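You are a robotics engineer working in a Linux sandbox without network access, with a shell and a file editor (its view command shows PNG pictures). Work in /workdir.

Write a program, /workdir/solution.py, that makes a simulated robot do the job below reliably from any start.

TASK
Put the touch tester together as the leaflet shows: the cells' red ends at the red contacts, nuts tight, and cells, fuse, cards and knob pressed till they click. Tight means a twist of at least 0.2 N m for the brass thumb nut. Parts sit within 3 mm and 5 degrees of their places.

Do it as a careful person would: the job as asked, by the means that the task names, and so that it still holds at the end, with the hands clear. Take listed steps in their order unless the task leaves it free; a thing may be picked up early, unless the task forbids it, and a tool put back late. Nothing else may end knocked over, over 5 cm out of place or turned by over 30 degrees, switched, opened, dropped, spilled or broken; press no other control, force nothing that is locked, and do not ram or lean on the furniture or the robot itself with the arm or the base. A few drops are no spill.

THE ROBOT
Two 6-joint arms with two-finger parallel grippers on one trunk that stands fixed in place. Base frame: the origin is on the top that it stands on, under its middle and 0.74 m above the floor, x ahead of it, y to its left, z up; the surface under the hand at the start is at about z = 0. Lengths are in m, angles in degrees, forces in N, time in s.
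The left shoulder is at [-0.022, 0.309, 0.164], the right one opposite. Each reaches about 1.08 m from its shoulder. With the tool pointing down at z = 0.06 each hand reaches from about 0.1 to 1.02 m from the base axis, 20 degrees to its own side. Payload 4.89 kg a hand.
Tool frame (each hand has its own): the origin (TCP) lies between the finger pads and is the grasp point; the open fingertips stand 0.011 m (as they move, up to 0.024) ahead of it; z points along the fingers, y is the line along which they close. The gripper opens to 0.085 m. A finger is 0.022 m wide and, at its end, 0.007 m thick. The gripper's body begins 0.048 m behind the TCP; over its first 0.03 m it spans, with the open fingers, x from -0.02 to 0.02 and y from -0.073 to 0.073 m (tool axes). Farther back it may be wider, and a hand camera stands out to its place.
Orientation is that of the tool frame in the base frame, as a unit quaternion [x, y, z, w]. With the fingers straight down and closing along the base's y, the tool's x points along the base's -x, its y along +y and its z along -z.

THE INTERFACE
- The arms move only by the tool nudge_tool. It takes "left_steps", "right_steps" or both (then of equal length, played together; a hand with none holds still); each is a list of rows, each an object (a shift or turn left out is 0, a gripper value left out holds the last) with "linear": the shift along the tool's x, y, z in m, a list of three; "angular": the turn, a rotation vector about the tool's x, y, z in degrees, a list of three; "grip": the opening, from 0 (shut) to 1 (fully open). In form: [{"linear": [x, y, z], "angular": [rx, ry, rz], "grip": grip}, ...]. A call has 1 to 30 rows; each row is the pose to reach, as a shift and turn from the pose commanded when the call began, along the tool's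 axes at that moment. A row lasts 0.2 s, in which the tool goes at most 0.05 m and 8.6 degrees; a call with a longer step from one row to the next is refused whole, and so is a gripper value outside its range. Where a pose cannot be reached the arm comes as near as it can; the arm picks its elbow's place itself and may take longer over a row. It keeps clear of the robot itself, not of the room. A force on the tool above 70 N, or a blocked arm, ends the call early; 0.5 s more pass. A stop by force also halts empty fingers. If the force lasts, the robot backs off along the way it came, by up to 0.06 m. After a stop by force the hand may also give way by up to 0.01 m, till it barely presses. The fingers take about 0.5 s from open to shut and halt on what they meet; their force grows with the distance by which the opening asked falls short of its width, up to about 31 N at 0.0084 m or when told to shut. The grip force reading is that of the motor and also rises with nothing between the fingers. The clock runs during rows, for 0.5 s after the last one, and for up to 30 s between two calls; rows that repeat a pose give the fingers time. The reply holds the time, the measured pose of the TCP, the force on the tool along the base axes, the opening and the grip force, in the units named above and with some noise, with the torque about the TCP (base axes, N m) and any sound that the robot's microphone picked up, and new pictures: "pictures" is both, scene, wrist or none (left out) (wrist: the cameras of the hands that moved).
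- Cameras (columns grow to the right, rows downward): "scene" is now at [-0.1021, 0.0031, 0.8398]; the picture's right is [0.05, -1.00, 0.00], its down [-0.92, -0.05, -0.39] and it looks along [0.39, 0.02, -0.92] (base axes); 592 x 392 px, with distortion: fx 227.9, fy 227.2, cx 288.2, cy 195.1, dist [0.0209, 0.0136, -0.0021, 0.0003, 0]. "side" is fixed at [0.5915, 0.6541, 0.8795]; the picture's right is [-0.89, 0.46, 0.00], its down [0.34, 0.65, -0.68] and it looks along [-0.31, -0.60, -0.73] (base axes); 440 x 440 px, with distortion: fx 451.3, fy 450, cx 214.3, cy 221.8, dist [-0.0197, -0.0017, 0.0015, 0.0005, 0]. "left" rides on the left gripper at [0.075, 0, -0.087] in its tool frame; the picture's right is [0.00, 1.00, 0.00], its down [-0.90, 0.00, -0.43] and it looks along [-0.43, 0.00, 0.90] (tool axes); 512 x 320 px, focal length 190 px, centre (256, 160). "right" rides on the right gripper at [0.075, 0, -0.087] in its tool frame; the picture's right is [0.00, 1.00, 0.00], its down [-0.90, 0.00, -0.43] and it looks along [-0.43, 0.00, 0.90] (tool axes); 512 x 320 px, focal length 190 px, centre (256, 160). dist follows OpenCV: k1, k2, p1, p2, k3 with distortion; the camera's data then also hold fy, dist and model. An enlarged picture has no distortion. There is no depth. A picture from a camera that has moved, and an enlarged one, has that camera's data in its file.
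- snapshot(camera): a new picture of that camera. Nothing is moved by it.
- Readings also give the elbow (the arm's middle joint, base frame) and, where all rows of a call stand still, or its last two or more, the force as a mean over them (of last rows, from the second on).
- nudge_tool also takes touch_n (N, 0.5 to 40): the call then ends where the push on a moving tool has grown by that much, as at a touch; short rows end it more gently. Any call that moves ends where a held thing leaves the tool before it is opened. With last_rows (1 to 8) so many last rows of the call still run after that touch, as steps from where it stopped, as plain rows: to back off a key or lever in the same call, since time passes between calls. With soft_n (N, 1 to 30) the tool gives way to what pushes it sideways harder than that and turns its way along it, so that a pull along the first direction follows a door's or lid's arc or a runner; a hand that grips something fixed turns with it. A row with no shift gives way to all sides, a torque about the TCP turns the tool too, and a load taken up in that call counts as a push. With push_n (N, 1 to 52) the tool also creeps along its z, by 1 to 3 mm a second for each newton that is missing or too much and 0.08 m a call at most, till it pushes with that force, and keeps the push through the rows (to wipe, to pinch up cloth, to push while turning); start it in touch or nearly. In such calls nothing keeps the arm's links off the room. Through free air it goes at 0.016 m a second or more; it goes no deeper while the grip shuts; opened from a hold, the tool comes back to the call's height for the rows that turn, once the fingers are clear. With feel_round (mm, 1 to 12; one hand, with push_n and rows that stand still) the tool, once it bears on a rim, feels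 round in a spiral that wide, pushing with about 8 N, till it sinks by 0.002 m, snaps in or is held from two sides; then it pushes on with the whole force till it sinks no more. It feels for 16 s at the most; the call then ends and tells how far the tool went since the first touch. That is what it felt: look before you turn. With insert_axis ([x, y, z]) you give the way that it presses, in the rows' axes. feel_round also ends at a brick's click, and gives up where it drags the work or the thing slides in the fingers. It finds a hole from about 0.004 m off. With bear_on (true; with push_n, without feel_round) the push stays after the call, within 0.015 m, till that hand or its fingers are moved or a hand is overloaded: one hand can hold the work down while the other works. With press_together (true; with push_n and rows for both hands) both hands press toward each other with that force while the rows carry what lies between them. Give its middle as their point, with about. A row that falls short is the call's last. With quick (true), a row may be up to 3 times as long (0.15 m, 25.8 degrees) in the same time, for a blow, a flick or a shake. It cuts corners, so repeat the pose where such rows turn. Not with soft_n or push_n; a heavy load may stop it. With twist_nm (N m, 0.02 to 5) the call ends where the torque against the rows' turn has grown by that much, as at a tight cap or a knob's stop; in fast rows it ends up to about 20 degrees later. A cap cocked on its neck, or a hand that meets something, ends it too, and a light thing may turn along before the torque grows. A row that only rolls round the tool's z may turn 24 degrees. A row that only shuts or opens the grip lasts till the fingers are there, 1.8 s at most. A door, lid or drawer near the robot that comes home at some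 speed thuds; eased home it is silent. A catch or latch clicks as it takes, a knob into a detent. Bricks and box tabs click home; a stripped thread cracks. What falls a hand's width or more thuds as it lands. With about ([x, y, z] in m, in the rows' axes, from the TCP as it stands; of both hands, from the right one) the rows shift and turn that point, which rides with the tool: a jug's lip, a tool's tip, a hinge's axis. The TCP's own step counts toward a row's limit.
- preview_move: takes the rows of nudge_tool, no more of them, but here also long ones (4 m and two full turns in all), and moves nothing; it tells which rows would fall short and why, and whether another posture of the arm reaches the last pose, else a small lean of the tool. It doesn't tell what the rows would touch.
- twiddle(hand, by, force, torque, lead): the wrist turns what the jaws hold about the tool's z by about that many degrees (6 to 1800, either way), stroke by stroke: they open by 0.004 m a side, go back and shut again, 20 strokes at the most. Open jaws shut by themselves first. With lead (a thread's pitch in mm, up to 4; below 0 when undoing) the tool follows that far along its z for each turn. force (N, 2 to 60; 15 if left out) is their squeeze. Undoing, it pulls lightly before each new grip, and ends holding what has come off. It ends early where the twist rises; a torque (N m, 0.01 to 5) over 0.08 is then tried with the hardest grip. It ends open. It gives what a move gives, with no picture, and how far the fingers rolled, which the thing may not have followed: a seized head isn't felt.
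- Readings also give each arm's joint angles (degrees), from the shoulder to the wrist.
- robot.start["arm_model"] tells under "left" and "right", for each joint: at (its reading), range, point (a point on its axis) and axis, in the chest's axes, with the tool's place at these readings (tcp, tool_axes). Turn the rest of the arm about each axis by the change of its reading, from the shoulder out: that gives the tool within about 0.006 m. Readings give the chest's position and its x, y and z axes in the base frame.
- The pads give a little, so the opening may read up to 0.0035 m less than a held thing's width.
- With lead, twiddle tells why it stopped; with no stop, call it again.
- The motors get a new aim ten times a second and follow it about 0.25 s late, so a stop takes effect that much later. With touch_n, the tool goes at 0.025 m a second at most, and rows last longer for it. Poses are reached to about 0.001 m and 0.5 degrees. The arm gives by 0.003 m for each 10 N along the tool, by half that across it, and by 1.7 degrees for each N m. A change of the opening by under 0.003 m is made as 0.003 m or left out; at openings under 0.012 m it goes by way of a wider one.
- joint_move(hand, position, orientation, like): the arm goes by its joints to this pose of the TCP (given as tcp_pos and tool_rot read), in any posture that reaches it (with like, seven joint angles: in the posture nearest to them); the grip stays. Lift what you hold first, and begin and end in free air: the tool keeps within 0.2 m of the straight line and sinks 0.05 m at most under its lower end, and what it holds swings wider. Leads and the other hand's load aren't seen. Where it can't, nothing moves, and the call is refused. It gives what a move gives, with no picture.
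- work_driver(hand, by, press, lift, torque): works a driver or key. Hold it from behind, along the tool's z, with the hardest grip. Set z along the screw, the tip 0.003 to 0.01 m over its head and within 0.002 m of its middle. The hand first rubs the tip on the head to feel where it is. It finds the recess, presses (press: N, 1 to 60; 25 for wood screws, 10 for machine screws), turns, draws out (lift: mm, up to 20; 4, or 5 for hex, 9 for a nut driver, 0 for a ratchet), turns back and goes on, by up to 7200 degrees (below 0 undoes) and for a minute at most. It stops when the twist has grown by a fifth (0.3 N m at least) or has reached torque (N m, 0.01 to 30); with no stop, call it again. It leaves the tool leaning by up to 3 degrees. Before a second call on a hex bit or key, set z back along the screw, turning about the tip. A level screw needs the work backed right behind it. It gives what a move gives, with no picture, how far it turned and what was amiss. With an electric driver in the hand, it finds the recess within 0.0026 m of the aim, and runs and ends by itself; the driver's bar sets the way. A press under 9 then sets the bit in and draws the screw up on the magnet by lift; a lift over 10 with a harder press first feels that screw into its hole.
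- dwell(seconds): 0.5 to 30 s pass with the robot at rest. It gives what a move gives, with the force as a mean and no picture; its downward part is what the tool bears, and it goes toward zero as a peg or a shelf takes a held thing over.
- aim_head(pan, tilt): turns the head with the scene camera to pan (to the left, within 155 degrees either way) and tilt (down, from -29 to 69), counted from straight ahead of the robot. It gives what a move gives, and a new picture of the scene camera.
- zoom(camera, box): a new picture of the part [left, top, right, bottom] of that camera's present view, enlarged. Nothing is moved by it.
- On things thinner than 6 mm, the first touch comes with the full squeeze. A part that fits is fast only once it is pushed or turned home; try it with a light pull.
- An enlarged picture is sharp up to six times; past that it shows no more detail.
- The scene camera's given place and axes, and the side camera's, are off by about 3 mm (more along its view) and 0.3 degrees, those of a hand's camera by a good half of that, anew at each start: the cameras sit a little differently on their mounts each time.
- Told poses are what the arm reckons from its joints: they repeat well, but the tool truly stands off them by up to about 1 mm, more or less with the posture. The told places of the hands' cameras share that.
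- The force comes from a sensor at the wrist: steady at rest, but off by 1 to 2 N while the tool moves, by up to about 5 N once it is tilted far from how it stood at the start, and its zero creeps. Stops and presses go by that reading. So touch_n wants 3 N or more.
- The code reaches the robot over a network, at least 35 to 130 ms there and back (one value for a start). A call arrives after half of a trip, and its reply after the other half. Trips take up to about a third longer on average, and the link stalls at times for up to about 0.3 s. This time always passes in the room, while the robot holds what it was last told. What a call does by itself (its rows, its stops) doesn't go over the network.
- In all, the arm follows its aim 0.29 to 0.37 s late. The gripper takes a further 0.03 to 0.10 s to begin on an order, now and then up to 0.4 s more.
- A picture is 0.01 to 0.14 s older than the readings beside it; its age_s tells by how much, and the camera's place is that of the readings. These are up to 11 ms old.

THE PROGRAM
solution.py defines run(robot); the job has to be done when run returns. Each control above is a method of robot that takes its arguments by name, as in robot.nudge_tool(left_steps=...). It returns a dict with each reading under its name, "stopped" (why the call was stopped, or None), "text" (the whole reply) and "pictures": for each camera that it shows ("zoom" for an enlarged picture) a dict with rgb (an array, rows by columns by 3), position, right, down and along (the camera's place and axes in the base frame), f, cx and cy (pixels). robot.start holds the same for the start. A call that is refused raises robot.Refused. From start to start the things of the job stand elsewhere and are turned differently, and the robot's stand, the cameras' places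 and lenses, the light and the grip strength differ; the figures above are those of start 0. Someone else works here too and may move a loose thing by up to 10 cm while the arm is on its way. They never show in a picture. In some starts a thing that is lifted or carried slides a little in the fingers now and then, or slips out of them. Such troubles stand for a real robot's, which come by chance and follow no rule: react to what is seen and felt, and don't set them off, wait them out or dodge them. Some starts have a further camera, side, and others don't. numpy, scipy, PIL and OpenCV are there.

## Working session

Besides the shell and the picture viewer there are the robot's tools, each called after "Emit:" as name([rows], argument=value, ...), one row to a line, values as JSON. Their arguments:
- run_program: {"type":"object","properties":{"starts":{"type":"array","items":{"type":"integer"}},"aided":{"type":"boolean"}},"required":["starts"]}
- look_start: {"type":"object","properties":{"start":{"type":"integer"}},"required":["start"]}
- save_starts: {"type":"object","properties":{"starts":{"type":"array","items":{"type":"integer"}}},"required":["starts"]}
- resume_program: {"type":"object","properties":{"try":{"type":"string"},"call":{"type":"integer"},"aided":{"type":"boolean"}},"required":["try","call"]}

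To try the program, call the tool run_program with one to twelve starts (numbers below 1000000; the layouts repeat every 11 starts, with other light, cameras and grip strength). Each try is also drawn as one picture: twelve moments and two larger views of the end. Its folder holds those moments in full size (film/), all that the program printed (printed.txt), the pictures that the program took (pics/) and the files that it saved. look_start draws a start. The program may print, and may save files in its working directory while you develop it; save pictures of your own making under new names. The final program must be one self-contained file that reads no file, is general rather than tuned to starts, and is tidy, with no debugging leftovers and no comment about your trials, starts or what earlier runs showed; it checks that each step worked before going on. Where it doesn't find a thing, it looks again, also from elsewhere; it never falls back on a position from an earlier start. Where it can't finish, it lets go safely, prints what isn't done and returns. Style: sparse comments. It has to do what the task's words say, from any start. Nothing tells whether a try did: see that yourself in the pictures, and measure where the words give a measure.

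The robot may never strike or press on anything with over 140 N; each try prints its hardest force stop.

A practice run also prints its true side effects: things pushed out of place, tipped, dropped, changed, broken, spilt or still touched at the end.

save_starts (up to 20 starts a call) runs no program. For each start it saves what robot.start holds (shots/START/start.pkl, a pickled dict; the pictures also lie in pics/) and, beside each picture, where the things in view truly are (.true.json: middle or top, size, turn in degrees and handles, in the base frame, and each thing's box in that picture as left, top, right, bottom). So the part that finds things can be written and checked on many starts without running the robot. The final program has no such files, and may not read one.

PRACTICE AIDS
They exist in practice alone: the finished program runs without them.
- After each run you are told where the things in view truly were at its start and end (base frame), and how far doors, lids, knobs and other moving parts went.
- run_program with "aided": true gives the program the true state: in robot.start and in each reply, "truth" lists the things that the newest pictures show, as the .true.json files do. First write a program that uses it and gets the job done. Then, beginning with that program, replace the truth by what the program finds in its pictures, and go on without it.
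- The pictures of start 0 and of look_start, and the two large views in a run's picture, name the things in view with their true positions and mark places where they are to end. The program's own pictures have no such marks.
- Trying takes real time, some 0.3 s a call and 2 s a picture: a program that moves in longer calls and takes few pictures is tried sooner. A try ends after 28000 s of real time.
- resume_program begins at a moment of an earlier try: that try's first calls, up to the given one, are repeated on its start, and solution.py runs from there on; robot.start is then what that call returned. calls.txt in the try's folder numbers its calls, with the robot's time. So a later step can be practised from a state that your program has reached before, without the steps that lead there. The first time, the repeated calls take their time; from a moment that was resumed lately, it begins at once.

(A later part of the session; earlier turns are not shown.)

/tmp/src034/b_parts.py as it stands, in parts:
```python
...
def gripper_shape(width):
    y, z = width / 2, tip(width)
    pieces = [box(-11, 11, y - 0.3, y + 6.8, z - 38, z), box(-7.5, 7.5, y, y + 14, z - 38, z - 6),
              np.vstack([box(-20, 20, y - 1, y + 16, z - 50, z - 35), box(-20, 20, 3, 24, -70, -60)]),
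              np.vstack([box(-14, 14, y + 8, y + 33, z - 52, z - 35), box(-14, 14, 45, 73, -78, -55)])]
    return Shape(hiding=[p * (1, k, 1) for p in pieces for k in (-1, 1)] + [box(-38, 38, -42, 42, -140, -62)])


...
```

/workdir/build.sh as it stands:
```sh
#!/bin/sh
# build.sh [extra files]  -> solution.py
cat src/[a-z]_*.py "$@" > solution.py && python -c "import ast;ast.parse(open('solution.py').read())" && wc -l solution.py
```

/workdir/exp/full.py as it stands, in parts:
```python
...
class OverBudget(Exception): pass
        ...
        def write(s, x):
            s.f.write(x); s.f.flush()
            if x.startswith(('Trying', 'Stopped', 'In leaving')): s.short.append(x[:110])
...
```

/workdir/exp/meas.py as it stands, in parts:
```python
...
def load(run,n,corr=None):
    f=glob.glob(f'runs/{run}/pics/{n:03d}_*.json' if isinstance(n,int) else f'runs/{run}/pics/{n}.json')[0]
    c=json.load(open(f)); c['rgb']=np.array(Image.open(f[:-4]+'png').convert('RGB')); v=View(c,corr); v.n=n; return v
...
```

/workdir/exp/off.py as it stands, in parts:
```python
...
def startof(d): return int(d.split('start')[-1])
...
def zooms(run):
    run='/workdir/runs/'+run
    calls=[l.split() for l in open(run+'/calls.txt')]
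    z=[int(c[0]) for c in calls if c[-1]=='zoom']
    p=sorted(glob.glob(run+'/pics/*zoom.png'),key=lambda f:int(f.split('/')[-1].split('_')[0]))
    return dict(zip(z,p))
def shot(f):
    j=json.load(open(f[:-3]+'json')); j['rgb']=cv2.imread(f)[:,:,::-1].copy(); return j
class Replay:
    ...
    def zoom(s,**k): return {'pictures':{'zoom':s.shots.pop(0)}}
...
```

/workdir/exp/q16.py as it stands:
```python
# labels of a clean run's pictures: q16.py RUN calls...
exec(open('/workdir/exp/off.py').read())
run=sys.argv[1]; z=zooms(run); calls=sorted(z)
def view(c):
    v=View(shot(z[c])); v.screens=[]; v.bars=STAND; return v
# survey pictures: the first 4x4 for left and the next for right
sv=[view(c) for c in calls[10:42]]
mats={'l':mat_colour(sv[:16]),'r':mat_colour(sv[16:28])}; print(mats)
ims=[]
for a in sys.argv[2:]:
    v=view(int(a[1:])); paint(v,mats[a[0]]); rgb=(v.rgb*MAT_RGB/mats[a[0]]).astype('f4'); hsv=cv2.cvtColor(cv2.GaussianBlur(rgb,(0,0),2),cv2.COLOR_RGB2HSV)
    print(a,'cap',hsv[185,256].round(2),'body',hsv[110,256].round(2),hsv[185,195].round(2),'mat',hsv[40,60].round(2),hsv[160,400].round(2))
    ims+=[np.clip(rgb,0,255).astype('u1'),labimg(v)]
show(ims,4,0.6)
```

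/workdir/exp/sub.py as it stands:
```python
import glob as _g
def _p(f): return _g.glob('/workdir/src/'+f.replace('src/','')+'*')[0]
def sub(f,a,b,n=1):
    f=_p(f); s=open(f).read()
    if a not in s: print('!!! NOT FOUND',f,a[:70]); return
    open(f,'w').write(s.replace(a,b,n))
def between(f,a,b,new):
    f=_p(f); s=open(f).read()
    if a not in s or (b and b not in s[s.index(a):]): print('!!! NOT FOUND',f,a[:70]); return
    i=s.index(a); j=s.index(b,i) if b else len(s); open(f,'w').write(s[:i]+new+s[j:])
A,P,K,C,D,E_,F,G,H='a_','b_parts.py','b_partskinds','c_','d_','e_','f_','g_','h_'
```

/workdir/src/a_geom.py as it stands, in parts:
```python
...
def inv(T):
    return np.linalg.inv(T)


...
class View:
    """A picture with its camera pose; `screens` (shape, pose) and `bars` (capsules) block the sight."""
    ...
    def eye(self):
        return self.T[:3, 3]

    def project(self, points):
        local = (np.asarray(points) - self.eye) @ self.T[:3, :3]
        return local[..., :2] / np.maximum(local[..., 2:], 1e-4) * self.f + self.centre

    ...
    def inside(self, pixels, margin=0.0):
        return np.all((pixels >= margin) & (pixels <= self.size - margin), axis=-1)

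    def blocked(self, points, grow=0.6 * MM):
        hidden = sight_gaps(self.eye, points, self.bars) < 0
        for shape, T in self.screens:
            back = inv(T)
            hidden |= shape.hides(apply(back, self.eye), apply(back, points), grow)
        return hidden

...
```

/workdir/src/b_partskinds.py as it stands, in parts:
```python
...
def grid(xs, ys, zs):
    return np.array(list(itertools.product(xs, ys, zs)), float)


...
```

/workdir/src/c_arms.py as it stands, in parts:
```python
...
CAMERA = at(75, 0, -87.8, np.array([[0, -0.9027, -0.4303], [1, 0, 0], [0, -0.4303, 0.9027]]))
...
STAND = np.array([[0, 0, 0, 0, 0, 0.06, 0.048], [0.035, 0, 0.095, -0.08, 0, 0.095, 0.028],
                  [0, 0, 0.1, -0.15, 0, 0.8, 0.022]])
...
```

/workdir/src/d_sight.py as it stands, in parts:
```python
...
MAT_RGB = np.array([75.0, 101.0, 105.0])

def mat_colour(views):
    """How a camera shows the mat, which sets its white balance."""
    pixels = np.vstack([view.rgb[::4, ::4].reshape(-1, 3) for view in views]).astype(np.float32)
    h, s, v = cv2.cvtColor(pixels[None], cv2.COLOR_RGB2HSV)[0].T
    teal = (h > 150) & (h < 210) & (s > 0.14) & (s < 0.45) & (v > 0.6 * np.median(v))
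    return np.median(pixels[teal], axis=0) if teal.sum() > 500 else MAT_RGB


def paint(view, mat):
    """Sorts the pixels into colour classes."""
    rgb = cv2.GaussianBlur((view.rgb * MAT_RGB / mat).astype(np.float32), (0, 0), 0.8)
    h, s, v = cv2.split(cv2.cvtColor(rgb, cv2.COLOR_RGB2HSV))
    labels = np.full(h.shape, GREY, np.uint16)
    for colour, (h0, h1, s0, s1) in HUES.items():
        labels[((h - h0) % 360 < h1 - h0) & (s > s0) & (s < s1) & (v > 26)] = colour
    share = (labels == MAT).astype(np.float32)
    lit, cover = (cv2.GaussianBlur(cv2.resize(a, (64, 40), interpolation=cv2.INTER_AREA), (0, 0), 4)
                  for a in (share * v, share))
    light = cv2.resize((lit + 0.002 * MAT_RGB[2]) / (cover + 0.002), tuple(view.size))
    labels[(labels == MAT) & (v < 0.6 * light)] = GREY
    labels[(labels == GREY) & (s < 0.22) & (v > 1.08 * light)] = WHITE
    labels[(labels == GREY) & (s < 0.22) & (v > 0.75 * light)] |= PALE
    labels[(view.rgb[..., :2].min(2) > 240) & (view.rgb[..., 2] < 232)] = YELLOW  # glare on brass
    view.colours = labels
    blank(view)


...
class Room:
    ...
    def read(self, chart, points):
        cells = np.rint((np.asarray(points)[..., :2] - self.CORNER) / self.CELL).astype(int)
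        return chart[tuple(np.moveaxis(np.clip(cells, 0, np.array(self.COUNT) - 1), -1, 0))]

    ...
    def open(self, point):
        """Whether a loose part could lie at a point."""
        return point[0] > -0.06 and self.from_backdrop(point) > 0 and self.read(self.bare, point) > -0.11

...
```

View /workdir/v/m.png

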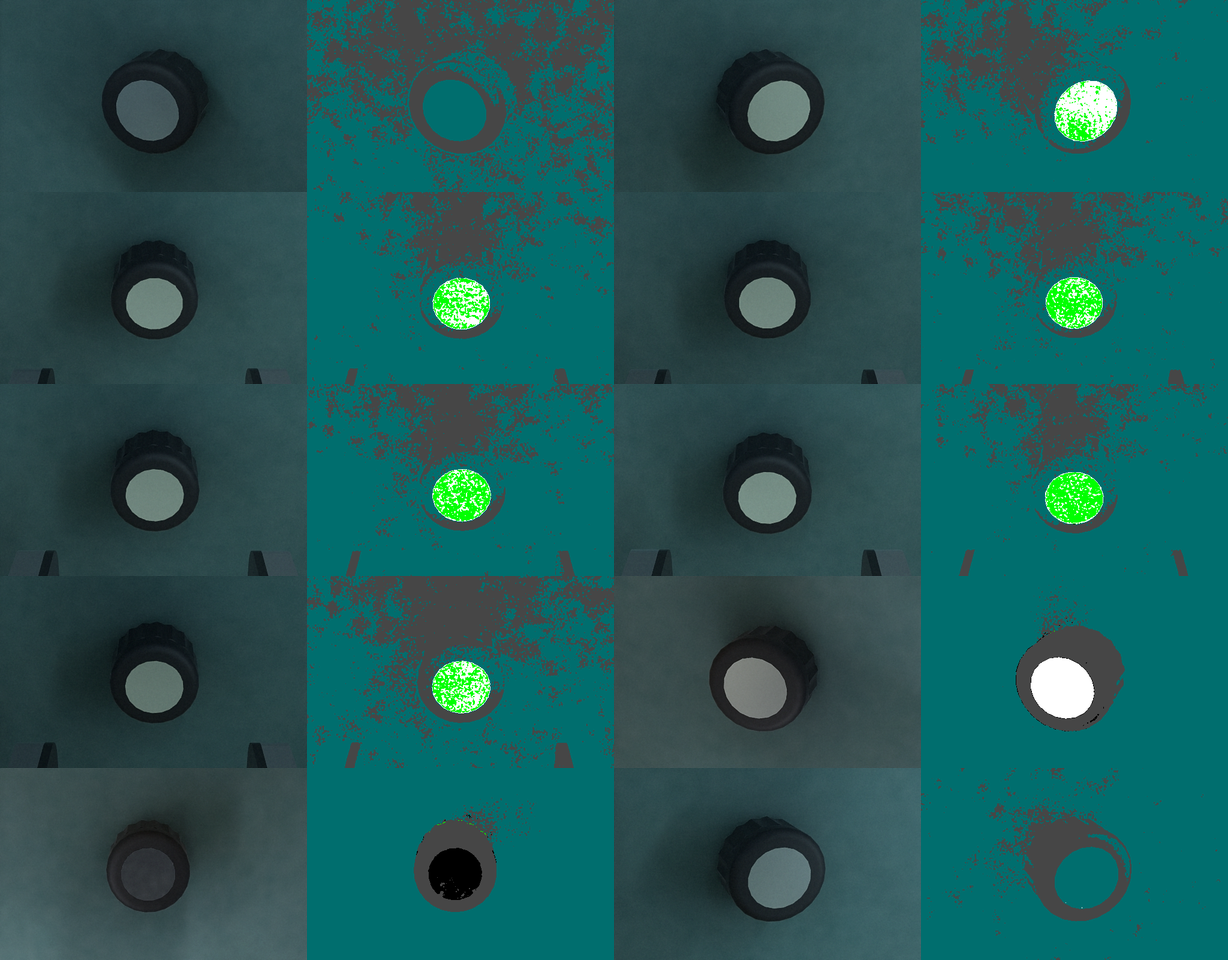

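```bash
cd /workdir && cat runs/057_start147/pics/895_zoom.json | head -c 900; echo; cat > exp/q17.py <<'E'
exec(open('/workdir/exp/off.py').read())
import matplotlib
E
python -c "import matplotlib; print(matplotlib.__version__)"; cat > exp/q17.py <<'E'
exec(open('/workdir/exp/off.py').read())
run=sys.argv[1]; z=zooms(run); T={int(l.split()[0]):float(l.split()[1]) for l in open('/workdir/runs/'+run+'/calls.txt')}
for c in sorted(z):
    s=shot(z[c]); px=s['rgb'][::4,::4].reshape(-1,3).astype('f4'); h,sa,v=cv2.cvtColor(px[None],cv2.COLOR_RGB2HSV)[0].T
    teal=(h>150)&(h<210)&(sa>0.14)&(sa<0.6)&(v>0.6*np.median(v))
    if teal.mean()>0.5: m=np.median(px[teal],0); print(c,int(T[c]),np.round(s['position'],2),m,np.round(m/m[1],2)[[0,2]])
E
python exp/q17.py 057_start147 | awk 'NR%2==0'
```

```text
{"position": [0.3318, 0.3174, 0.1708], "right": [-0.3055, 0.9522, -0.001], "down": [0.8594, 0.2762, 0.4302], "along": [0.4099, 0.1306, -0.9027], "f": 1142.6, "cx": 255.1, "cy": 182.5, "age_s": 0.039}
14 13 [0.32 0.52 0.44] [135. 162. 164.] [0.83 1.01]
34 40 [0.32 0.62 0.42] [ 72. 108. 124.] [0.67 1.15]
36 40 [0.32 0.62 0.42] [ 96. 121. 140.] [0.79 1.16]
40 42 [0.42 0.42 0.42] [ 74. 116. 131.] [0.64 1.13]
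42 42 [0.42 0.42 0.42] [ 99. 125. 145.] [0.79 1.16]
47 51 [0.42 0.31 0.42] [ 75. 107. 113.] [0.7  1.06]
49 52 [0.42 0.31 0.42] [ 99.  126.5 141. ] [0.78 1.11]
53 54 [0.28 0.12 0.42] [ 57.  95. 108.] [0.6  1.14]
55 54 [0.28 0.12 0.42] [ 58.  91. 107.] [0.64 1.18]
61 67 [ 0.28 -0.12  0.42] [67. 90. 91.] [0.74 1.01]
73 78 [ 0.42 -0.42  0.42] [69. 90. 92.] [0.77 1.02]
85 110 [ 0.21 -0.09  0.27] [ 83. 108. 108.] [0.77 1.  ]
91 115 [ 0.01 -0.08  0.23] [74. 99. 98.] [0.75 0.99]
98 122 [-0.01 -0.18  0.16] [73. 97. 96.] [0.75 0.99]
112 137 [ 0.22 -0.11  0.18] [73. 97. 97.] [0.75 1.  ]
136 160 [ 0.26 -0.42  0.18] [64. 85. 86.] [0.75 1.01]
154 189 [ 0.41 -0.34  0.17] [60. 79. 80.] [0.76 1.01]
170 213 [ 0.33 -0.48  0.26] [63. 84. 85.] [0.75 1.01]
176 215 [ 0.33 -0.32  0.26] [60. 80. 82.] [0.75 1.02]
185 220 [ 0.36 -0.45  0.17] [70. 92. 93.] [0.76 1.01]
202 245 [ 0.37 -0.2   0.26] [63. 85. 85.] [0.74 1.  ]
208 247 [ 0.5  -0.33  0.26] [43. 56. 54.] [0.77 0.96]
216 253 [ 0.42 -0.28  0.17] [58. 77. 78.] [0.75 1.01]
231 279 [0.41 0.02 0.19] [ 81. 104. 103.] [0.78 0.99]
279 378 [ 0.15 -0.07  0.26] [ 59.  95. 109.] [0.62 1.15]
281 378 [ 0.15 -0.07  0.26] [124.5 152.  165. ] [0.82 1.09]
285 381 [0.05 0.03 0.27] [ 61. 103. 118.] [0.59 1.15]
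287 381 [0.05 0.03 0.27] [ 55.  92. 106.] [0.6  1.15]
291 388 [0.29 0.11 0.42] [ 79. 122. 139.] [0.65 1.14]
293 388 [0.29 0.11 0.42] [ 84. 111. 129.] [0.76 1.16]
298 392 [0.42 0.31 0.42] [ 74. 117. 132.] [0.63 1.13]
300 392 [0.42 0.31 0.42] [ 72.  98. 115.] [0.73 1.17]
305 401 [0.42 0.42 0.42] [107. 128. 130.] [0.84 1.02]
307 401 [0.42 0.42 0.42] [145. 173. 177.] [0.84 1.02]
311 403 [0.32 0.62 0.42] [ 88. 108. 119.] [0.81 1.1 ]
313 403 [0.32 0.62 0.42] [66. 83. 96.] [0.8  1.16]
320 417 [ 0.28 -0.12  0.42] [ 79. 103. 103.] [0.77 1.  ]
327 419 [ 0.42 -0.31  0.42] [74. 96. 97.] [0.77 1.01]
339 431 [ 0.31 -0.63  0.42] [74. 97. 99.] [0.76 1.02]
348 440 [0.09 0.01 0.17] [67. 88. 89.] [0.76 1.01]
388 502 [ 0.32 -0.22  0.15] [58. 79. 79.] [0.73 1.  ]
395 510 [ 0.28 -0.3   0.16] [58. 77. 76.] [0.75 0.99]
410 532 [0.36 0.34 0.21] [48. 80. 88.] [0.6 1.1]
424 551 [0.28 0.04 0.2 ] [53. 73. 90.] [0.73 1.23]
453 593 [0.23 0.13 0.26] [ 87. 134. 152.] [0.65 1.13]
458 598 [0.16 0.25 0.19] [ 60.  95. 108.] [0.63 1.14]
460 598 [0.16 0.25 0.19] [ 59.  95. 107.] [0.62 1.13]
469 611 [0.27 0.07 0.21] [ 71. 112. 127.] [0.63 1.13]
471 611 [0.27 0.07 0.21] [ 60.  96. 107.] [0.62 1.11]
475 614 [ 0.26 -0.13  0.21] [ 66. 102. 116.] [0.65 1.14]
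481 618 [ 0.27 -0.03  0.21] [134. 168. 186.] [0.8  1.11]
483 618 [ 0.27 -0.03  0.21] [ 66. 109. 124.] [0.61 1.14]
491 629 [ 0.27 -0.03  0.21] [ 73. 118. 136.] [0.62 1.15]
493 629 [ 0.27 -0.03  0.21] [ 56.  93. 107.] [0.6  1.15]
497 633 [0.19 0.34 0.16] [ 59.  95. 108.] [0.62 1.14]
504 641 [0.18 0.4  0.19] [ 58.  92. 104.] [0.63 1.13]
515 658 [ 0.38 -0.07  0.22] [134. 166. 185.] [0.81 1.11]
530 680 [0.34 0.01 0.19] [116. 145. 161.] [0.8  1.11]
539 747 [0.34 0.01 0.19] [129. 160. 178.] [0.81 1.11]
548 813 [0.34 0.01 0.19] [118. 147. 163.] [0.8  1.11]
557 853 [0.34 0.01 0.19] [121. 152. 168.] [0.8  1.11]
566 878 [0.34 0.01 0.19] [113. 141. 156.] [0.8  1.11]
572 888 [0.38 0.41 0.16] [ 60.  97. 110.] [0.62 1.13]
579 897 [0.26 0.41 0.18] [ 60.  97. 109.] [0.62 1.12]
590 913 [ 0.18 -0.04  0.2 ] [109. 138. 151.] [0.79 1.09]
606 939 [0.2  0.04 0.19] [ 84. 113. 128.] [0.74 1.13]
615 1007 [0.2  0.04 0.19] [ 85. 115. 129.] [0.74 1.12]
624 1073 [0.2  0.04 0.19] [ 82.  110.5 124. ] [0.74 1.12]
633 1113 [0.2  0.04 0.19] [ 78. 104. 118.] [0.75 1.13]
642 1138 [0.2  0.04 0.19] [ 75. 101. 114.] [0.74 1.13]
777 1334 [ 0.24 -0.19  0.19] [53. 69. 69.] [0.77 1.  ]
824 1401 [0.34 0.32 0.16] [52. 86. 96.] [0.6  1.12]
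832 1414 [0.44 0.34 0.16] [61. 80. 78.] [0.76 0.98]
843 1431 [0.35 0.36 0.16] [ 55.  90. 101.] [0.61 1.12]
851 1442 [0.38 0.28 0.16] [58. 75. 73.] [0.77 0.97]
862 1461 [0.33 0.34 0.17] [49. 81. 91.] [0.6  1.12]
870 1466 [0.36 0.3  0.16] [52. 85. 96.] [0.61 1.13]
880 1475 [0.35 0.36 0.16] [ 56.  92. 104.] [0.61 1.13]
887 1482 [0.33 0.34 0.17] [53. 87. 97.] [0.61 1.11]
895 1487 [0.36 0.3  0.16] [52. 85. 96.] [0.61 1.13]
907 1505 [ 0.21 -0.04  0.2 ] [125. 157. 174.] [0.8  1.11]
915 1511 [ 0.18 -0.06  0.19] [104. 131. 143.] [0.79 1.09]
936 1545 [ 0.28 -0.03  0.21] [106. 133. 146.] [0.8 1.1]Traceback (most recent call last):
  File "<string>", line 1, in <module>
    import matplotlib; print(matplotlib.__version__)
    ^^^^^^^^^^^^^^^^^
ModuleNotFoundError: No module named 'matplotlib'
```

```bash
cd /workdir && grep -n "class View" -A 75 src/a_geom.py; du -sh runs; ls runs | wc -l
```

```text
196:class View:
197-    """A picture with its camera pose; `screens` (shape, pose) and `bars` (capsules) block the sight."""
198-
199-    def __init__(self, picture, correction=None):
200-        self.rgb = np.asarray(picture["rgb"])
201-        self.size = np.array(self.rgb.shape[1::-1])
202-        self.f = float(picture["f"])
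203-        self.centre = np.array([picture["cx"], picture["cy"]], float)
204-        axes = np.column_stack([picture[k] for k in ("right", "down", "along")])
205-        u, _, vt = np.linalg.svd(axes)
206-        self.told = pose(picture["position"], u @ vt)
207-        self.T = self.told if correction is None else self.told @ correction
208-        self.screens = []
209-        self.bars = np.zeros((0, 7))
210-        self.colours = self.labels = None
211-        self.tone = cv2.GaussianBlur(np.sqrt(self.rgb.astype(np.float32) + 12), (0, 0), 0.7)
212-
213-    @property
214-    def eye(self):
215-        return self.T[:3, 3]
216-
217-    def project(self, points):
218-        local = (np.asarray(points) - self.eye) @ self.T[:3, :3]
219-        return local[..., :2] / np.maximum(local[..., 2:], 1e-4) * self.f + self.centre
220-
221-    def rays(self, pixels):
222-        xy = (np.asarray(pixels, float) - self.centre) / self.f
223-        return np.concatenate([xy, np.ones_like(xy[..., :1])], -1) @ self.T[:3, :3].T
224-
225-    def on_level(self, pixels, z):
226-        rays = self.rays(pixels)
227-        return self.eye + rays * ((z - self.eye[2]) / np.minimum(rays[..., 2:], -1e-3))
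228-
229-    def inside(self, pixels, margin=0.0):
230-        return np.all((pixels >= margin) & (pixels <= self.size - margin), axis=-1)
231-
232-    def blocked(self, points, grow=0.6 * MM):
233-        hidden = sight_gaps(self.eye, points, self.bars) < 0
234-        for shape, T in self.screens:
235-            back = inv(T)
236-            hidden |= shape.hides(apply(back, self.eye), apply(back, points), grow)
237-        return hidden
238-
239-    def sample(self, image, pixels):
240-        grid = (np.asarray(pixels) - 0.5).astype(np.float32)
241-        grid = grid[:, None] if grid.ndim == 2 else grid
242-        values = cv2.remap(image, grid[..., 0], grid[..., 1], cv2.INTER_LINEAR, borderMode=cv2.BORDER_REPLICATE)
243-        return values[:, 0] if np.ndim(pixels) == 2 else values
244-
245-
246-def edge_samples(view, shape, T, spacing=4.0):
247-    """Visible points on the shape's edges: edge numbers, fractions along them, own-frame points, picture normals."""
248-    eye = apply(inv(T), view.eye)
249-    a, b = shape.points[shape.ends[:, 0]], shape.points[shape.ends[:, 1]]
250-    facing = np.einsum("ijk,ik->ij", shape.normals, eye - a) > 0
251-    shown = (facing[:, 0] != facing[:, 1]) | (facing[:, 0] & shape.sharp)
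252-    ahead = np.minimum(*[(apply(T, e) - view.eye) @ view.T[:3, 2] for e in (a, b)]) > 0.01
253-    run = view.project(apply(T, b)) - view.project(apply(T, a))
254-    length = np.linalg.norm(run, axis=1)
255-    edges = np.flatnonzero(shown & ahead & (length > 0.3))
256-    counts = np.floor(np.minimum(length[edges], 2000) / spacing + (edges * 0.618) % 1).astype(int)
257-    index = np.repeat(edges, counts)
258-    fraction = (np.arange(len(index)) - np.repeat(np.cumsum(counts) - counts, counts) + 0.5) / np.repeat(counts, counts)
259-    points = a[index] + (b - a)[index] * fraction[:, None]
260-    keep = np.flatnonzero(view.inside(view.project(apply(T, points)), 3))
261-    keep = keep[~shape.hides(eye, points[keep], -0.05 * MM)]
262-    keep = keep[~view.blocked(apply(T, points[keep]))]
263-    along = run[index[keep]] / length[index[keep], None]
264-    return index[keep], fraction[keep], points[keep], np.column_stack([along[:, 1], -along[:, 0]])
265-
266-
267-def edge_offsets(view, pixels, normals, width):
268-    """Offset along each normal to the likeliest edge within about `width` pixels, and its weight."""
269-    reach = int(math.ceil(2.2 * width)) + 2
270-    steps = np.arange(-reach, reach + 1, dtype=float)
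271-    line = pixels[:, None] + normals[:, None] * steps[None, :, None]
9.0G	runs
199
```

```bash
cd /workdir && cat > exp/q18.py <<'E'
exec(open('/workdir/exp/off.py').read())
def surveyviews(run):
    z=zooms(run); calls=sorted(z)[10:42]; out={'l':[],'r':[]}
    for k in range(0,len(calls)-3,4):
        s=[shot(z[c]) for c in calls[k:k+4]]
        if s[0]['position']!=s[3]['position'] or s[0]['position'][2]<0.38: break
        t=[x['rgb'] for x in s]; v=View({**s[0],'rgb':np.vstack([np.hstack(t[:2]),np.hstack(t[2:])])})
        v.tool=v.told@inv(CAMERA); v.screens=[(gripper_shape(85),v.tool)]; v.bars=STAND
        out['l' if v.eye[1]>0 else 'r'].append(v)
    out['r']=out['r'][:3]
    return out
if __name__=='__main__':
  runs={}
  for d in sorted(glob.glob('/workdir/runs/0[2-5]*_start*')):
    if int(d.split('/')[-1][:3])>=28 and os.path.exists(d+'/calls.txt') and len(glob.glob(d+'/pics/*zoom.png'))>100: runs.setdefault(startof(d),d.split('/')[-1])
  R={}
  spots=grid(np.arange(0.0,0.45,0.004),np.arange(-0.6,0.6,0.004),[0])
  for s,run in sorted(runs.items()):
    try: V=surveyviews(run)
    except Exception as x: print(run,x); continue
    for a,views in V.items():
        if not views: continue
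        px=[]
        for v in views:
            p=v.project(spots); ok=v.inside(p,3); ok[ok]=~v.blocked(spots[ok]); x,y=p[ok].astype(int).T
            px.append(cv2.blur(v.rgb.astype('f4'),(5,5))[y,x])
        R[run,a]=dict(old=mat_colour(views),geo=np.vstack(px).astype('f2'),all=np.vstack([cv2.blur(v.rgb.astype('f4'),(5,5))[::8,::8].reshape(-1,3) for v in views]).astype('f2'))
  pickle.dump(R,open('/workdir/v/casts.pkl','wb')); print(len(R))
E
time python exp/q18.py
```

```text
30
real	0m6.248s
user	0m4.806s
sys	0m0.156s
```

```bash
cd /workdir && for d in runs/0[2-5]*; do echo $d $(ls $d/pics 2>/dev/null | wc -l); done | awk '$2>50' | tr '\n' ' ' | cut -c1-3000; df -h /workdir | tail -1; ls shots | tr '\n' ' '
```

```text
runs/020_start12 62 runs/023_start12 66 runs/026_start12 1264 runs/028_start0 486 runs/028_start1 168 runs/028_start2 338 runs/028_start3 358 runs/030_start0 216 runs/030_start1 330 runs/030_start10 1174 runs/030_start4 354 runs/030_start5 328 runs/030_start6 302 runs/030_start7 300 runs/030_start8 254 runs/030_start9 410 runs/031_start0 364 runs/031_start10 510 runs/031_start23 336 runs/031_start24 360 runs/031_start26 242 runs/031_start28 362 runs/031_start29 348 runs/031_start31 374 runs/031_start36 432 runs/031_start5 398 runs/031_start8 396 runs/032_start44 1356 runs/032_start45 696 runs/032_start46 954 runs/032_start47 662 runs/032_start48 1224 runs/032_start49 574 runs/032_start50 948 runs/032_start51 798 runs/032_start52 786 runs/032_start53 898 runs/032_start54 678 runs/033_start2 352 runs/033_start51 158 runs/034_start55 392 runs/034_start56 362 runs/034_start57 404 runs/034_start58 398 runs/034_start59 1214 runs/034_start60 398 runs/034_start61 284 runs/034_start62 452 runs/034_start63 248 runs/034_start64 436 runs/034_start65 400 runs/035_start57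 52 runs/036_start57 90 runs/037_start66 1684 runs/037_start67 856 runs/037_start68 952 runs/037_start69 1858 runs/037_start70 794 runs/037_start71 860 runs/037_start72 826 runs/037_start73 854 runs/038_start74 376 runs/038_start75 386 runs/038_start76 434 runs/038_start77 326 runs/038_start78 362 runs/038_start79 264 runs/038_start80 496 runs/038_start81 374 runs/038_start82 442 runs/038_start83 358 runs/038_start84 444 runs/040_start79 134 runs/041_start79 204 runs/042_start79 362 runs/042_start85 372 runs/042_start86 374 runs/042_start87 398 runs/042_start88 364 runs/042_start89 362 runs/042_start90 384 runs/042_start91 424 runs/042_start92 416 runs/042_start93 424 runs/042_start94 376 runs/042_start95 502 runs/045_start100 362 runs/045_start101 354 runs/045_start102 406 runs/045_start103 462 runs/045_start104 374 runs/045_start105 374 runs/045_start106 380 runs/045_start87 366 runs/045_start96 384 runs/045_start97 490 runs/045_start98 392 runs/045_start99 364 runs/046_start107 374 runs/046_start108 410 runs/046_start109 404 runs/046_start110 410 runs/046_start111 364 runs/046_start112 386 runs/046_start113 364 runs/046_start114 376 runs/046_start115 370 runs/046_start116 416 runs/046_start117 358 runs/046_start118 374 runs/047_start109 384 runs/053_start119 466 runs/053_start120 466 runs/053_start121 476 runs/053_start122 514 runs/053_start123 514 runs/053_start124 484 runs/054_start125 386 runs/054_start126 386 runs/054_start127 402 runs/054_start128 274 runs/054_start129 406 runs/054_start130 412 runs/054_start131 424 runs/054_start132 914 runs/054_start133 442 runs/054_start134 372 runs/054_start135 394 runs/056_start128 686 runs/056_start129 486 runs/056_start132 392 runs/056_start133 596 runs/057_start136 374 runs/057_start137 444 runs/057_start138 364 runs/057_start139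 406 runs/057_start140 484 runs/057_start141 406 runs/057_start142 392 runs/057_start143 436 runs/057_start144 364 ru
/dev/vda        252G   11G   71G  13% /
0 1 10 11 12 13 14 15 16 17 18 19 2 3 4 5 6 7 8 9 
```

```bash
cd /workdir && sed -i "s/if s\[0\]\['position'\]!=s\[3\]\['position'\] or/if math.dist(s[0]['position'],s[3]['position'])>0.003 or/" exp/q18.py && time python exp/q18.py && cat > exp/q19.py <<'E'
exec(open('/workdir/exp/off.py').read())
R=pickle.load(open('/workdir/v/casts.pkl','rb'))
def mode(px):
    px=px.astype('f4')+1; t=np.log(px[:,::2]/px[:,1:2]*MAT_RGB[1]/MAT_RGB[::2])
    H,xs,ys=np.histogram2d(*t.T,100,[(-0.5,0.5)]*2); H=cv2.GaussianBlur(H,(0,0),1.5); i,j=np.unravel_index(H.argmax(),H.shape)
    m=np.array([xs[i],ys[j]])+0.005; X,Y=np.meshgrid(xs[:-1]+.005,ys[:-1]+.005,indexing='ij')
    second=H[np.hypot(X-m[0],Y-m[1])>0.12].max()/H.max()
    return m,second,np.median(px[np.linalg.norm(t-m,axis=1)<0.08],0)
rows=[]
for k,r in R.items():
    g,gs,gc=mode(r['geo']); a,as_,ac=mode(r['all']); o=np.log(r['old'][::2]/r['old'][1]*MAT_RGB[1]/MAT_RGB[::2])
    rows.append((k,g,gs,a,as_,o,gc[1],ac[1],r['old'][1]))
G=np.array([r[1] for r in rows]); print('n',len(G),'mean',G.mean(0).round(3),'sd',G.std(0).round(3),G.min(0).round(2),G.max(0).round(2))
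print('second geo',np.percentile([r[2] for r in rows],[50,90,100]).round(2),'all',np.percentile([r[4] for r in rows],[50,90,100]).round(2))
print('bright geo/old',np.percentile([r[6]/r[8] for r in rows],[0,10,50,90,100]).round(2),'all/old',np.percentile([r[7]/r[8] for r in rows],[0,10,50,90,100]).round(2))
print('geo-all',np.abs([r[1]-r[3] for r in rows]).max(0))
for r in sorted(rows,key=lambda r:-np.linalg.norm(r[1]-r[5]))[:16]: print(r[0],'geo',r[1].round(2),'all',r[3].round(2),'old',r[5].round(2),round(r[4],2))
E
python exp/q19.py
```

```text
244
n 244 mean [ 0.017 -0.008] sd [0.041 0.038] [-0.15 -0.14] [0.19 0.08]
second geo [0.37 0.66 0.85] all [0.69 0.94 1.  ]
bright geo/old [0.94 0.98 1.02 1.05 1.12] all/old [0.63 0.82 0.95 1.   1.13]
geo-all [0.3  0.07]
('057_start147', 'l') geo [-0.15  0.08] all [0.08 0.1 ] old [0.   0.08] 0.64
('046_start113', 'l') geo [-0.06  0.03] all [0.19 0.05] old [0.01 0.03] 0.69
('031_start24', 'l') geo [ 0.19 -0.09] all [ 0.43 -0.06] old [ 0.12 -0.08] 0.68
('037_start69', 'l') geo [-0.06  0.04] all [0.19 0.06] old [0.   0.04] 0.67
('028_start2', 'r') geo [0.04 0.04] all [0.21 0.09] old [-0.01  0.04] 0.9
('037_start71', 'r') geo [ 0.06 -0.02] all [ 0.3  -0.03] old [ 0.01 -0.01] 0.64
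('053_start121', 'r') geo [0.04 0.03] all [-0.02  0.05] old [-0.01  0.04] 0.86
('057_start141', 'l') geo [-0.01  0.03] all [0.29 0.04] old [0.04 0.03] 0.64
('042_start91', 'r') geo [ 0.07 -0.01] all [0.02 0.  ] old [0.03 0.01] 0.95
('042_start86', 'l') geo [-0.04  0.03] all [0.24 0.04] old [-0.01  0.01] 0.71
('045_start98', 'r') geo [ 0.06 -0.06] all [ 0.3  -0.08] old [ 0.02 -0.04] 0.78
('046_start108', 'l') geo [-0.04 -0.02] all [ 0.24 -0.01] old [-0.01 -0.02] 0.65
('031_start36', 'r') geo [ 0.05 -0.02] all [-0.01 -0.01] old [ 0.01 -0.01] 0.93
('045_start102', 'r') geo [0.04 0.04] all [-0.02  0.05] old [-0.    0.04] 0.91
('038_start82', 'r') geo [-0.01  0.05] all [0.24 0.02] old [-0.04  0.05] 0.77
('057_start146', 'r') geo [ 0.06 -0.08] all [ 0.02 -0.06] old [ 0.02 -0.07] 0.89
real	0m50.680s
user	0m43.147s
sys	0m1.138s
```

```bash
cd /workdir && cat > exp/q20.py <<'E'
exec(open('/workdir/exp/q19.py').read().split("rows=[]")[0])
def tint(c): return np.log(c[::2]/c[1]*MAT_RGB[1]/MAT_RGB[::2])
def shift(px,mat,n):
    for _ in range(n):
        h,s,v=cv2.cvtColor((px*MAT_RGB/mat).astype('f4')[None],cv2.COLOR_RGB2HSV)[0].T
        teal=(h>150)&(h<210)&(s>0.14)&(s<0.45)&(v>0.6*np.median(v))
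        if teal.sum()>200: mat=np.median(px[teal],0)
    return mat
for gain in ((1,1,1),(0.85,1,1.1),(1.15,1,0.9),(0.85,1,0.88),(1.15,1,1.12)):
  out=collections.defaultdict(list)
  for k,r in R.items():
    geo,al=(np.clip(r[n].astype('f4')*gain,0,255) for n in('geo','all')); g=mode(r['geo'])[0]+tint(np.array(gain)*MAT_RGB); o=tint(r['old']*gain)
    med=np.median(geo,0)
    for n,c in (('once',shift(al,MAT_RGB,1)),('iter',shift(al,MAT_RGB,4)),('med',med),('med+all',shift(al,med,3)),('med+geo',shift(geo,med,2))):
        out[n].append([*(tint(c)-g),*(tint(c)-o),c[1]/r['old'][1]])
  print(gain)
  for n,v in out.items():
    v=np.array(v); print('  %8s'%n,'vs mode mean',v[:,:2].mean(0).round(3),'max',np.abs(v[:,:2]).max(0).round(3),'vs old mean',v[:,2:4].mean(0).round(3),'p90',np.percentile(np.abs(v[:,2:4]),90,axis=0).round(3),'bright',np.percentile(v[:,4],[0,50,100]).round(2))
E
python exp/q20.py
```

```text
(1, 1, 1)
      once vs mode mean [-0.005  0.006] max [0.15 0.02] vs old mean [0.001 0.   ] p90 [0.009 0.007] bright [0.98 1.   1.01]
      iter vs mode mean [-0.003  0.006] max [0.103 0.019] vs old mean [ 0.002 -0.001] p90 [0.017 0.008] bright [0.91 1.   1.15]
       med vs mode mean [0.016 0.012] max [0.082 0.029] vs old mean [0.022 0.006] p90 [0.046 0.014] bright [0.85 0.95 1.03]
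   med+all vs mode mean [0.002 0.007] max [0.067 0.025] vs old mean [0.008 0.001] p90 [0.036 0.01 ] bright [0.91 1.   1.15]
   med+geo vs mode mean [0.003 0.005] max [0.063 0.024] vs old mean [ 0.009 -0.001] p90 [0.038 0.01 ] bright [0.92 1.   1.1 ]
(0.85, 1, 1.1)
      once vs mode mean [ 0.132 -0.016] max [0.296 0.102] vs old mean [ 0.138 -0.022] p90 [0.237 0.059] bright [0.98 1.11 1.48]
      iter vs mode mean [0.065 0.008] max [0.197 0.024] vs old mean [0.071 0.002] p90 [0.137 0.011] bright [0.96 1.01 1.16]
       med vs mode mean [0.016 0.012] max [0.082 0.029] vs old mean [0.022 0.006] p90 [0.046 0.014] bright [0.85 0.95 1.03]
   med+all vs mode mean [0.002 0.007] max [0.067 0.025] vs old mean [0.008 0.001] p90 [0.036 0.01 ] bright [0.91 1.   1.15]
   med+geo vs mode mean [0.003 0.005] max [0.063 0.024] vs old mean [ 0.009 -0.001] p90 [0.038 0.01 ] bright [0.92 1.   1.1 ]
(1.15, 1, 0.9)
      once vs mode mean [-0.059  0.055] max [0.325 0.21 ] vs old mean [-0.053  0.048] p90 [0.097 0.138] bright [0.84 0.95 1.11]
      iter vs mode mean [-0.009  0.007] max [0.325 0.21 ] vs old mean [-0.003  0.001] p90 [0.016 0.008] bright [0.91 1.   1.11]
       med vs mode mean [0.016 0.012] max [0.082 0.029] vs old mean [0.022 0.006] p90 [0.046 0.014] bright [0.85 0.95 1.03]
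   med+all vs mode mean [0.002 0.007] max [0.067 0.025] vs old mean [0.008 0.001] p90 [0.036 0.01 ] bright [0.91 1.   1.16]
   med+geo vs mode mean [0.003 0.005] max [0.063 0.024] vs old mean [ 0.009 -0.001] p90 [0.038 0.01 ] bright [0.92 1.   1.1 ]
(0.85, 1, 0.88)
      once vs mode mean [0.043 0.014] max [0.213 0.149] vs old mean [0.048 0.007] p90 [0.094 0.013] bright [0.9  1.01 1.16]
      iter vs mode mean [0.027 0.008] max [0.16  0.024] vs old mean [0.033 0.002] p90 [0.102 0.01 ] bright [0.92 1.   1.14]
       med vs mode mean [0.016 0.012] max [0.082 0.029] vs old mean [0.022 0.006] p90 [0.046 0.014] bright [0.85 0.95 1.03]
   med+all vs mode mean [0.002 0.007] max [0.067 0.025] vs old mean [0.008 0.001] p90 [0.036 0.01 ] bright [0.91 1.   1.15]
   med+geo vs mode mean [0.003 0.005] max [0.063 0.024] vs old mean [ 0.009 -0.001] p90 [0.038 0.01 ] bright [0.92 1.   1.1 ]
(1.15, 1, 1.12)
      once vs mode mean [-0.067 -0.03 ] max [0.325 0.198] vs old mean [-0.061 -0.037] p90 [0.163 0.137] bright [0.59 0.94 1.35]
      iter vs mode mean [-0.041 -0.023] max [0.325 0.198] vs old mean [-0.036 -0.029] p90 [0.163 0.136] bright [0.74 1.   1.35]
       med vs mode mean [0.016 0.012] max [0.082 0.029] vs old mean [0.022 0.006] p90 [0.046 0.014] bright [0.85 0.95 1.03]
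   med+all vs mode mean [0.002 0.007] max [0.067 0.025] vs old mean [0.008 0.001] p90 [0.036 0.01 ] bright [0.91 1.   1.16]
   med+geo vs mode mean [0.003 0.005] max [0.063 0.024] vs old mean [ 0.009 -0.001] p90 [0.038 0.01 ] bright [0.92 1.   1.1 ]
```

```bash
cd /workdir && python - <<'E'
exec(open('exp/sub.py').read())
between(D,"def mat_colour(views):","def paint(",'''def mat_colour(views):
    """How a camera shows the mat, which covers most of the bench and sets the white balance."""
    spots, pixels = grid(np.arange(0, 0.45, 0.004), np.arange(-0.6, 0.6, 0.004), [0]), []
    for view in views:
        shown = spots[view.inside(view.project(spots), 3)]
        x, y = view.project(shown[~view.blocked(shown)]).astype(int).T
        pixels.append(cv2.blur(view.rgb.astype(np.float32), (5, 5))[y, x])
    pixels = np.vstack(pixels)
    mat = np.median(pixels, axis=0)
    for _ in range(2):
        h, s, v = cv2.cvtColor((pixels * MAT_RGB / mat).astype(np.float32)[None], cv2.COLOR_RGB2HSV)[0].T
        mat = np.median(pixels[(h > 150) & (h < 210) & (s > 0.14) & (s < 0.45) & (v > 0.6 * np.median(v))], axis=0)
    return mat


''')
s=open('exp/q16.py').read()
s=s.replace("exec(open('/workdir/exp/off.py').read())","exec(open('/workdir/exp/q18.py').read().split('if __name__')[0])")
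s=s.replace("mats={'l':mat_colour(sv[:16]),'r':mat_colour(sv[16:28])}","mats={a:mat_colour(v) for a,v in surveyviews(run).items()}")
open('exp/q16.py','w').write(s)
E
python exp/q16.py 057_start147 l821 l824 l838 l862 l875 l887 l899 r829 r832 l846
```

```text
{'l': array([ 67.44, 107.78, 122.4 ], dtype=float32), 'r': array([ 79.04, 100.2 , 100.76], dtype=float32)}
l821 cap [2.047e+02 1.000e-01 9.934e+01] body [2.1179e+02 1.8000e-01 4.5390e+01] [2.0133e+02 1.2000e-01 7.9210e+01] mat [187.81   0.31  82.87] [186.09   0.33  74.54]
l824 cap [8.2400e+01 6.0000e-02 1.4489e+02] body [214.11   0.23  41.99] [207.28   0.34  25.66] mat [185.6    0.31  81.34] [184.32   0.29  92.08]
l838 cap [7.4720e+01 6.0000e-02 1.4483e+02] body [205.76   0.33  28.21] [2.0986e+02 1.5000e-01 3.2470e+01] mat [185.73   0.31  79.19] [184.82   0.32  80.89]
l862 cap [7.1090e+01 7.0000e-02 1.4353e+02] body [207.21   0.31  29.13] [2.1507e+02 1.5000e-01 3.2550e+01] mat [185.16   0.3   79.95] [181.69   0.29  79.6 ]
l875 cap [7.2770e+01 7.0000e-02 1.4217e+02] body [208.34   0.32  28.09] [2.0532e+02 1.7000e-01 3.1790e+01] mat [184.75   0.31  77.44] [183.72   0.28  79.14]
l887 cap [7.0070e+01 7.0000e-02 1.5432e+02] body [205.69   0.33  30.29] [2.0631e+02 1.3000e-01 3.5630e+01] mat [185.98   0.3   85.99] [180.63   0.28  86.33]
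l899 cap [7.3500e+01 7.0000e-02 1.2436e+02] body [207.05   0.38  22.86] [2.1011e+02 1.7000e-01 2.6670e+01] mat [183.7    0.3   67.83] [182.54   0.31  68.77]
r829 cap [1.6541e+02 6.0000e-02 1.1776e+02] body [1.9948e+02 1.3000e-01 2.3590e+01] [1.4711e+02 6.0000e-02 1.2915e+02] mat [179.18   0.26  75.47] [185.44   0.3   71.05]
r832 cap [2.0702e+02 1.7000e-01 5.8570e+01] body [52.6   0.06 22.67] [2.1486e+02 1.1000e-01 3.8900e+01] mat [182.58   0.28  80.35] [183.     0.29  78.45]
l846 cap [1.8450e+02 4.0000e-02 1.2356e+02] body [212.56   0.29  33.35] [2.0168e+02 1.7000e-01 2.4120e+01] mat [185.98   0.3   84.78] [187.94   0.29 103.17]
```

View /workdir/v/m.png

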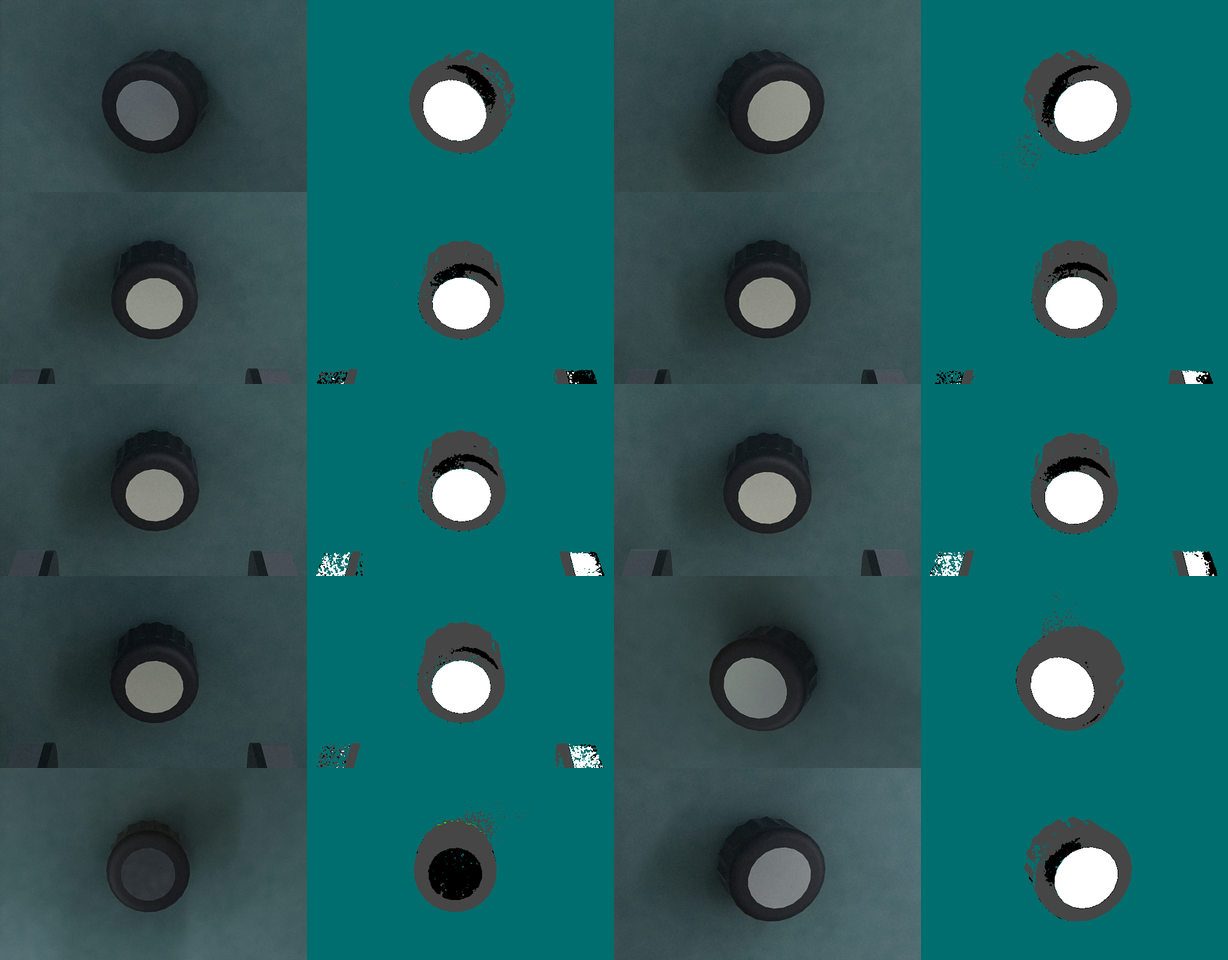

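```bash
cd /workdir && ./build.sh && cp solution.py sol_061.py && wc -l solution.py && python -c "import ast;ast.parse(open('solution.py').read())" && diff <(cat sol_057.py) solution.py | head -150
```

```text
2576 solution.py
2576 solution.py
510a511
>         self.sag = 0.2 * self.reach  # how far an edge may sink when the thing slides in the fingers
801a803
>         """Spheres for the hand and its load, both as it is held and as low as it may come to hang."""
802a805
>         centres = placed(poses, centres)
805,807c808,810
<             centres = np.vstack([centres, apply(held, thing.kind.hull)])
<             radii = np.concatenate([radii, np.zeros(len(thing.kind.hull))])
<         return placed(poses, centres), radii
---
>             hull = placed(poses, apply(held, thing.kind.hull))
>             centres = np.concatenate([centres, hull, hull - EZ * thing.kind.sag], axis=1)
>         return centres, np.pad(radii, (0, centres.shape[1] - len(radii)))
1013,1017c1016,1027
<     """How a camera shows the mat, which sets its white balance."""
<     pixels = np.vstack([view.rgb[::4, ::4].reshape(-1, 3) for view in views]).astype(np.float32)
<     h, s, v = cv2.cvtColor(pixels[None], cv2.COLOR_RGB2HSV)[0].T
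<     teal = (h > 150) & (h < 210) & (s > 0.14) & (s < 0.45) & (v > 0.6 * np.median(v))
<     return np.median(pixels[teal], axis=0) if teal.sum() > 500 else MAT_RGB
---
>     """How a camera shows the mat, which covers most of the bench and sets the white balance."""
>     spots, pixels = grid(np.arange(0, 0.45, 0.004), np.arange(-0.6, 0.6, 0.004), [0]), []
>     for view in views:
>         shown = spots[view.inside(view.project(spots), 3)]
>         x, y = view.project(shown[~view.blocked(shown)]).astype(int).T
>         pixels.append(cv2.blur(view.rgb.astype(np.float32), (5, 5))[y, x])
>     pixels = np.vstack(pixels)
>     mat = np.median(pixels, axis=0)
>     for _ in range(2):
>         h, s, v = cv2.cvtColor((pixels * MAT_RGB / mat).astype(np.float32)[None], cv2.COLOR_RGB2HSV)[0].T
>         mat = np.median(pixels[(h > 150) & (h < 210) & (s > 0.14) & (s < 0.45) & (v > 0.6 * np.median(v))], axis=0)
>     return mat
1746c1756
<                      turns(EZ, [0]), at(), 34, 16, 6, asides=((0, 100), (0, -100), (-110, 0))),
---
>                      turns(EZ, [0]), at(), 64, 16, 6, asides=((0, 100), (0, -100), (-110, 0))),
2291c2301
<         arm.line(shifted(arm.aim, EZ * min(0.0, how.entry + 0.02 - how.hover)), 0.008, hold=1)
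---
>         arm.line(shifted(arm.aim, EZ * min(0.0, how.entry + max(0.02, thing.kind.sag) - how.hover)), 0.008, hold=1)
```

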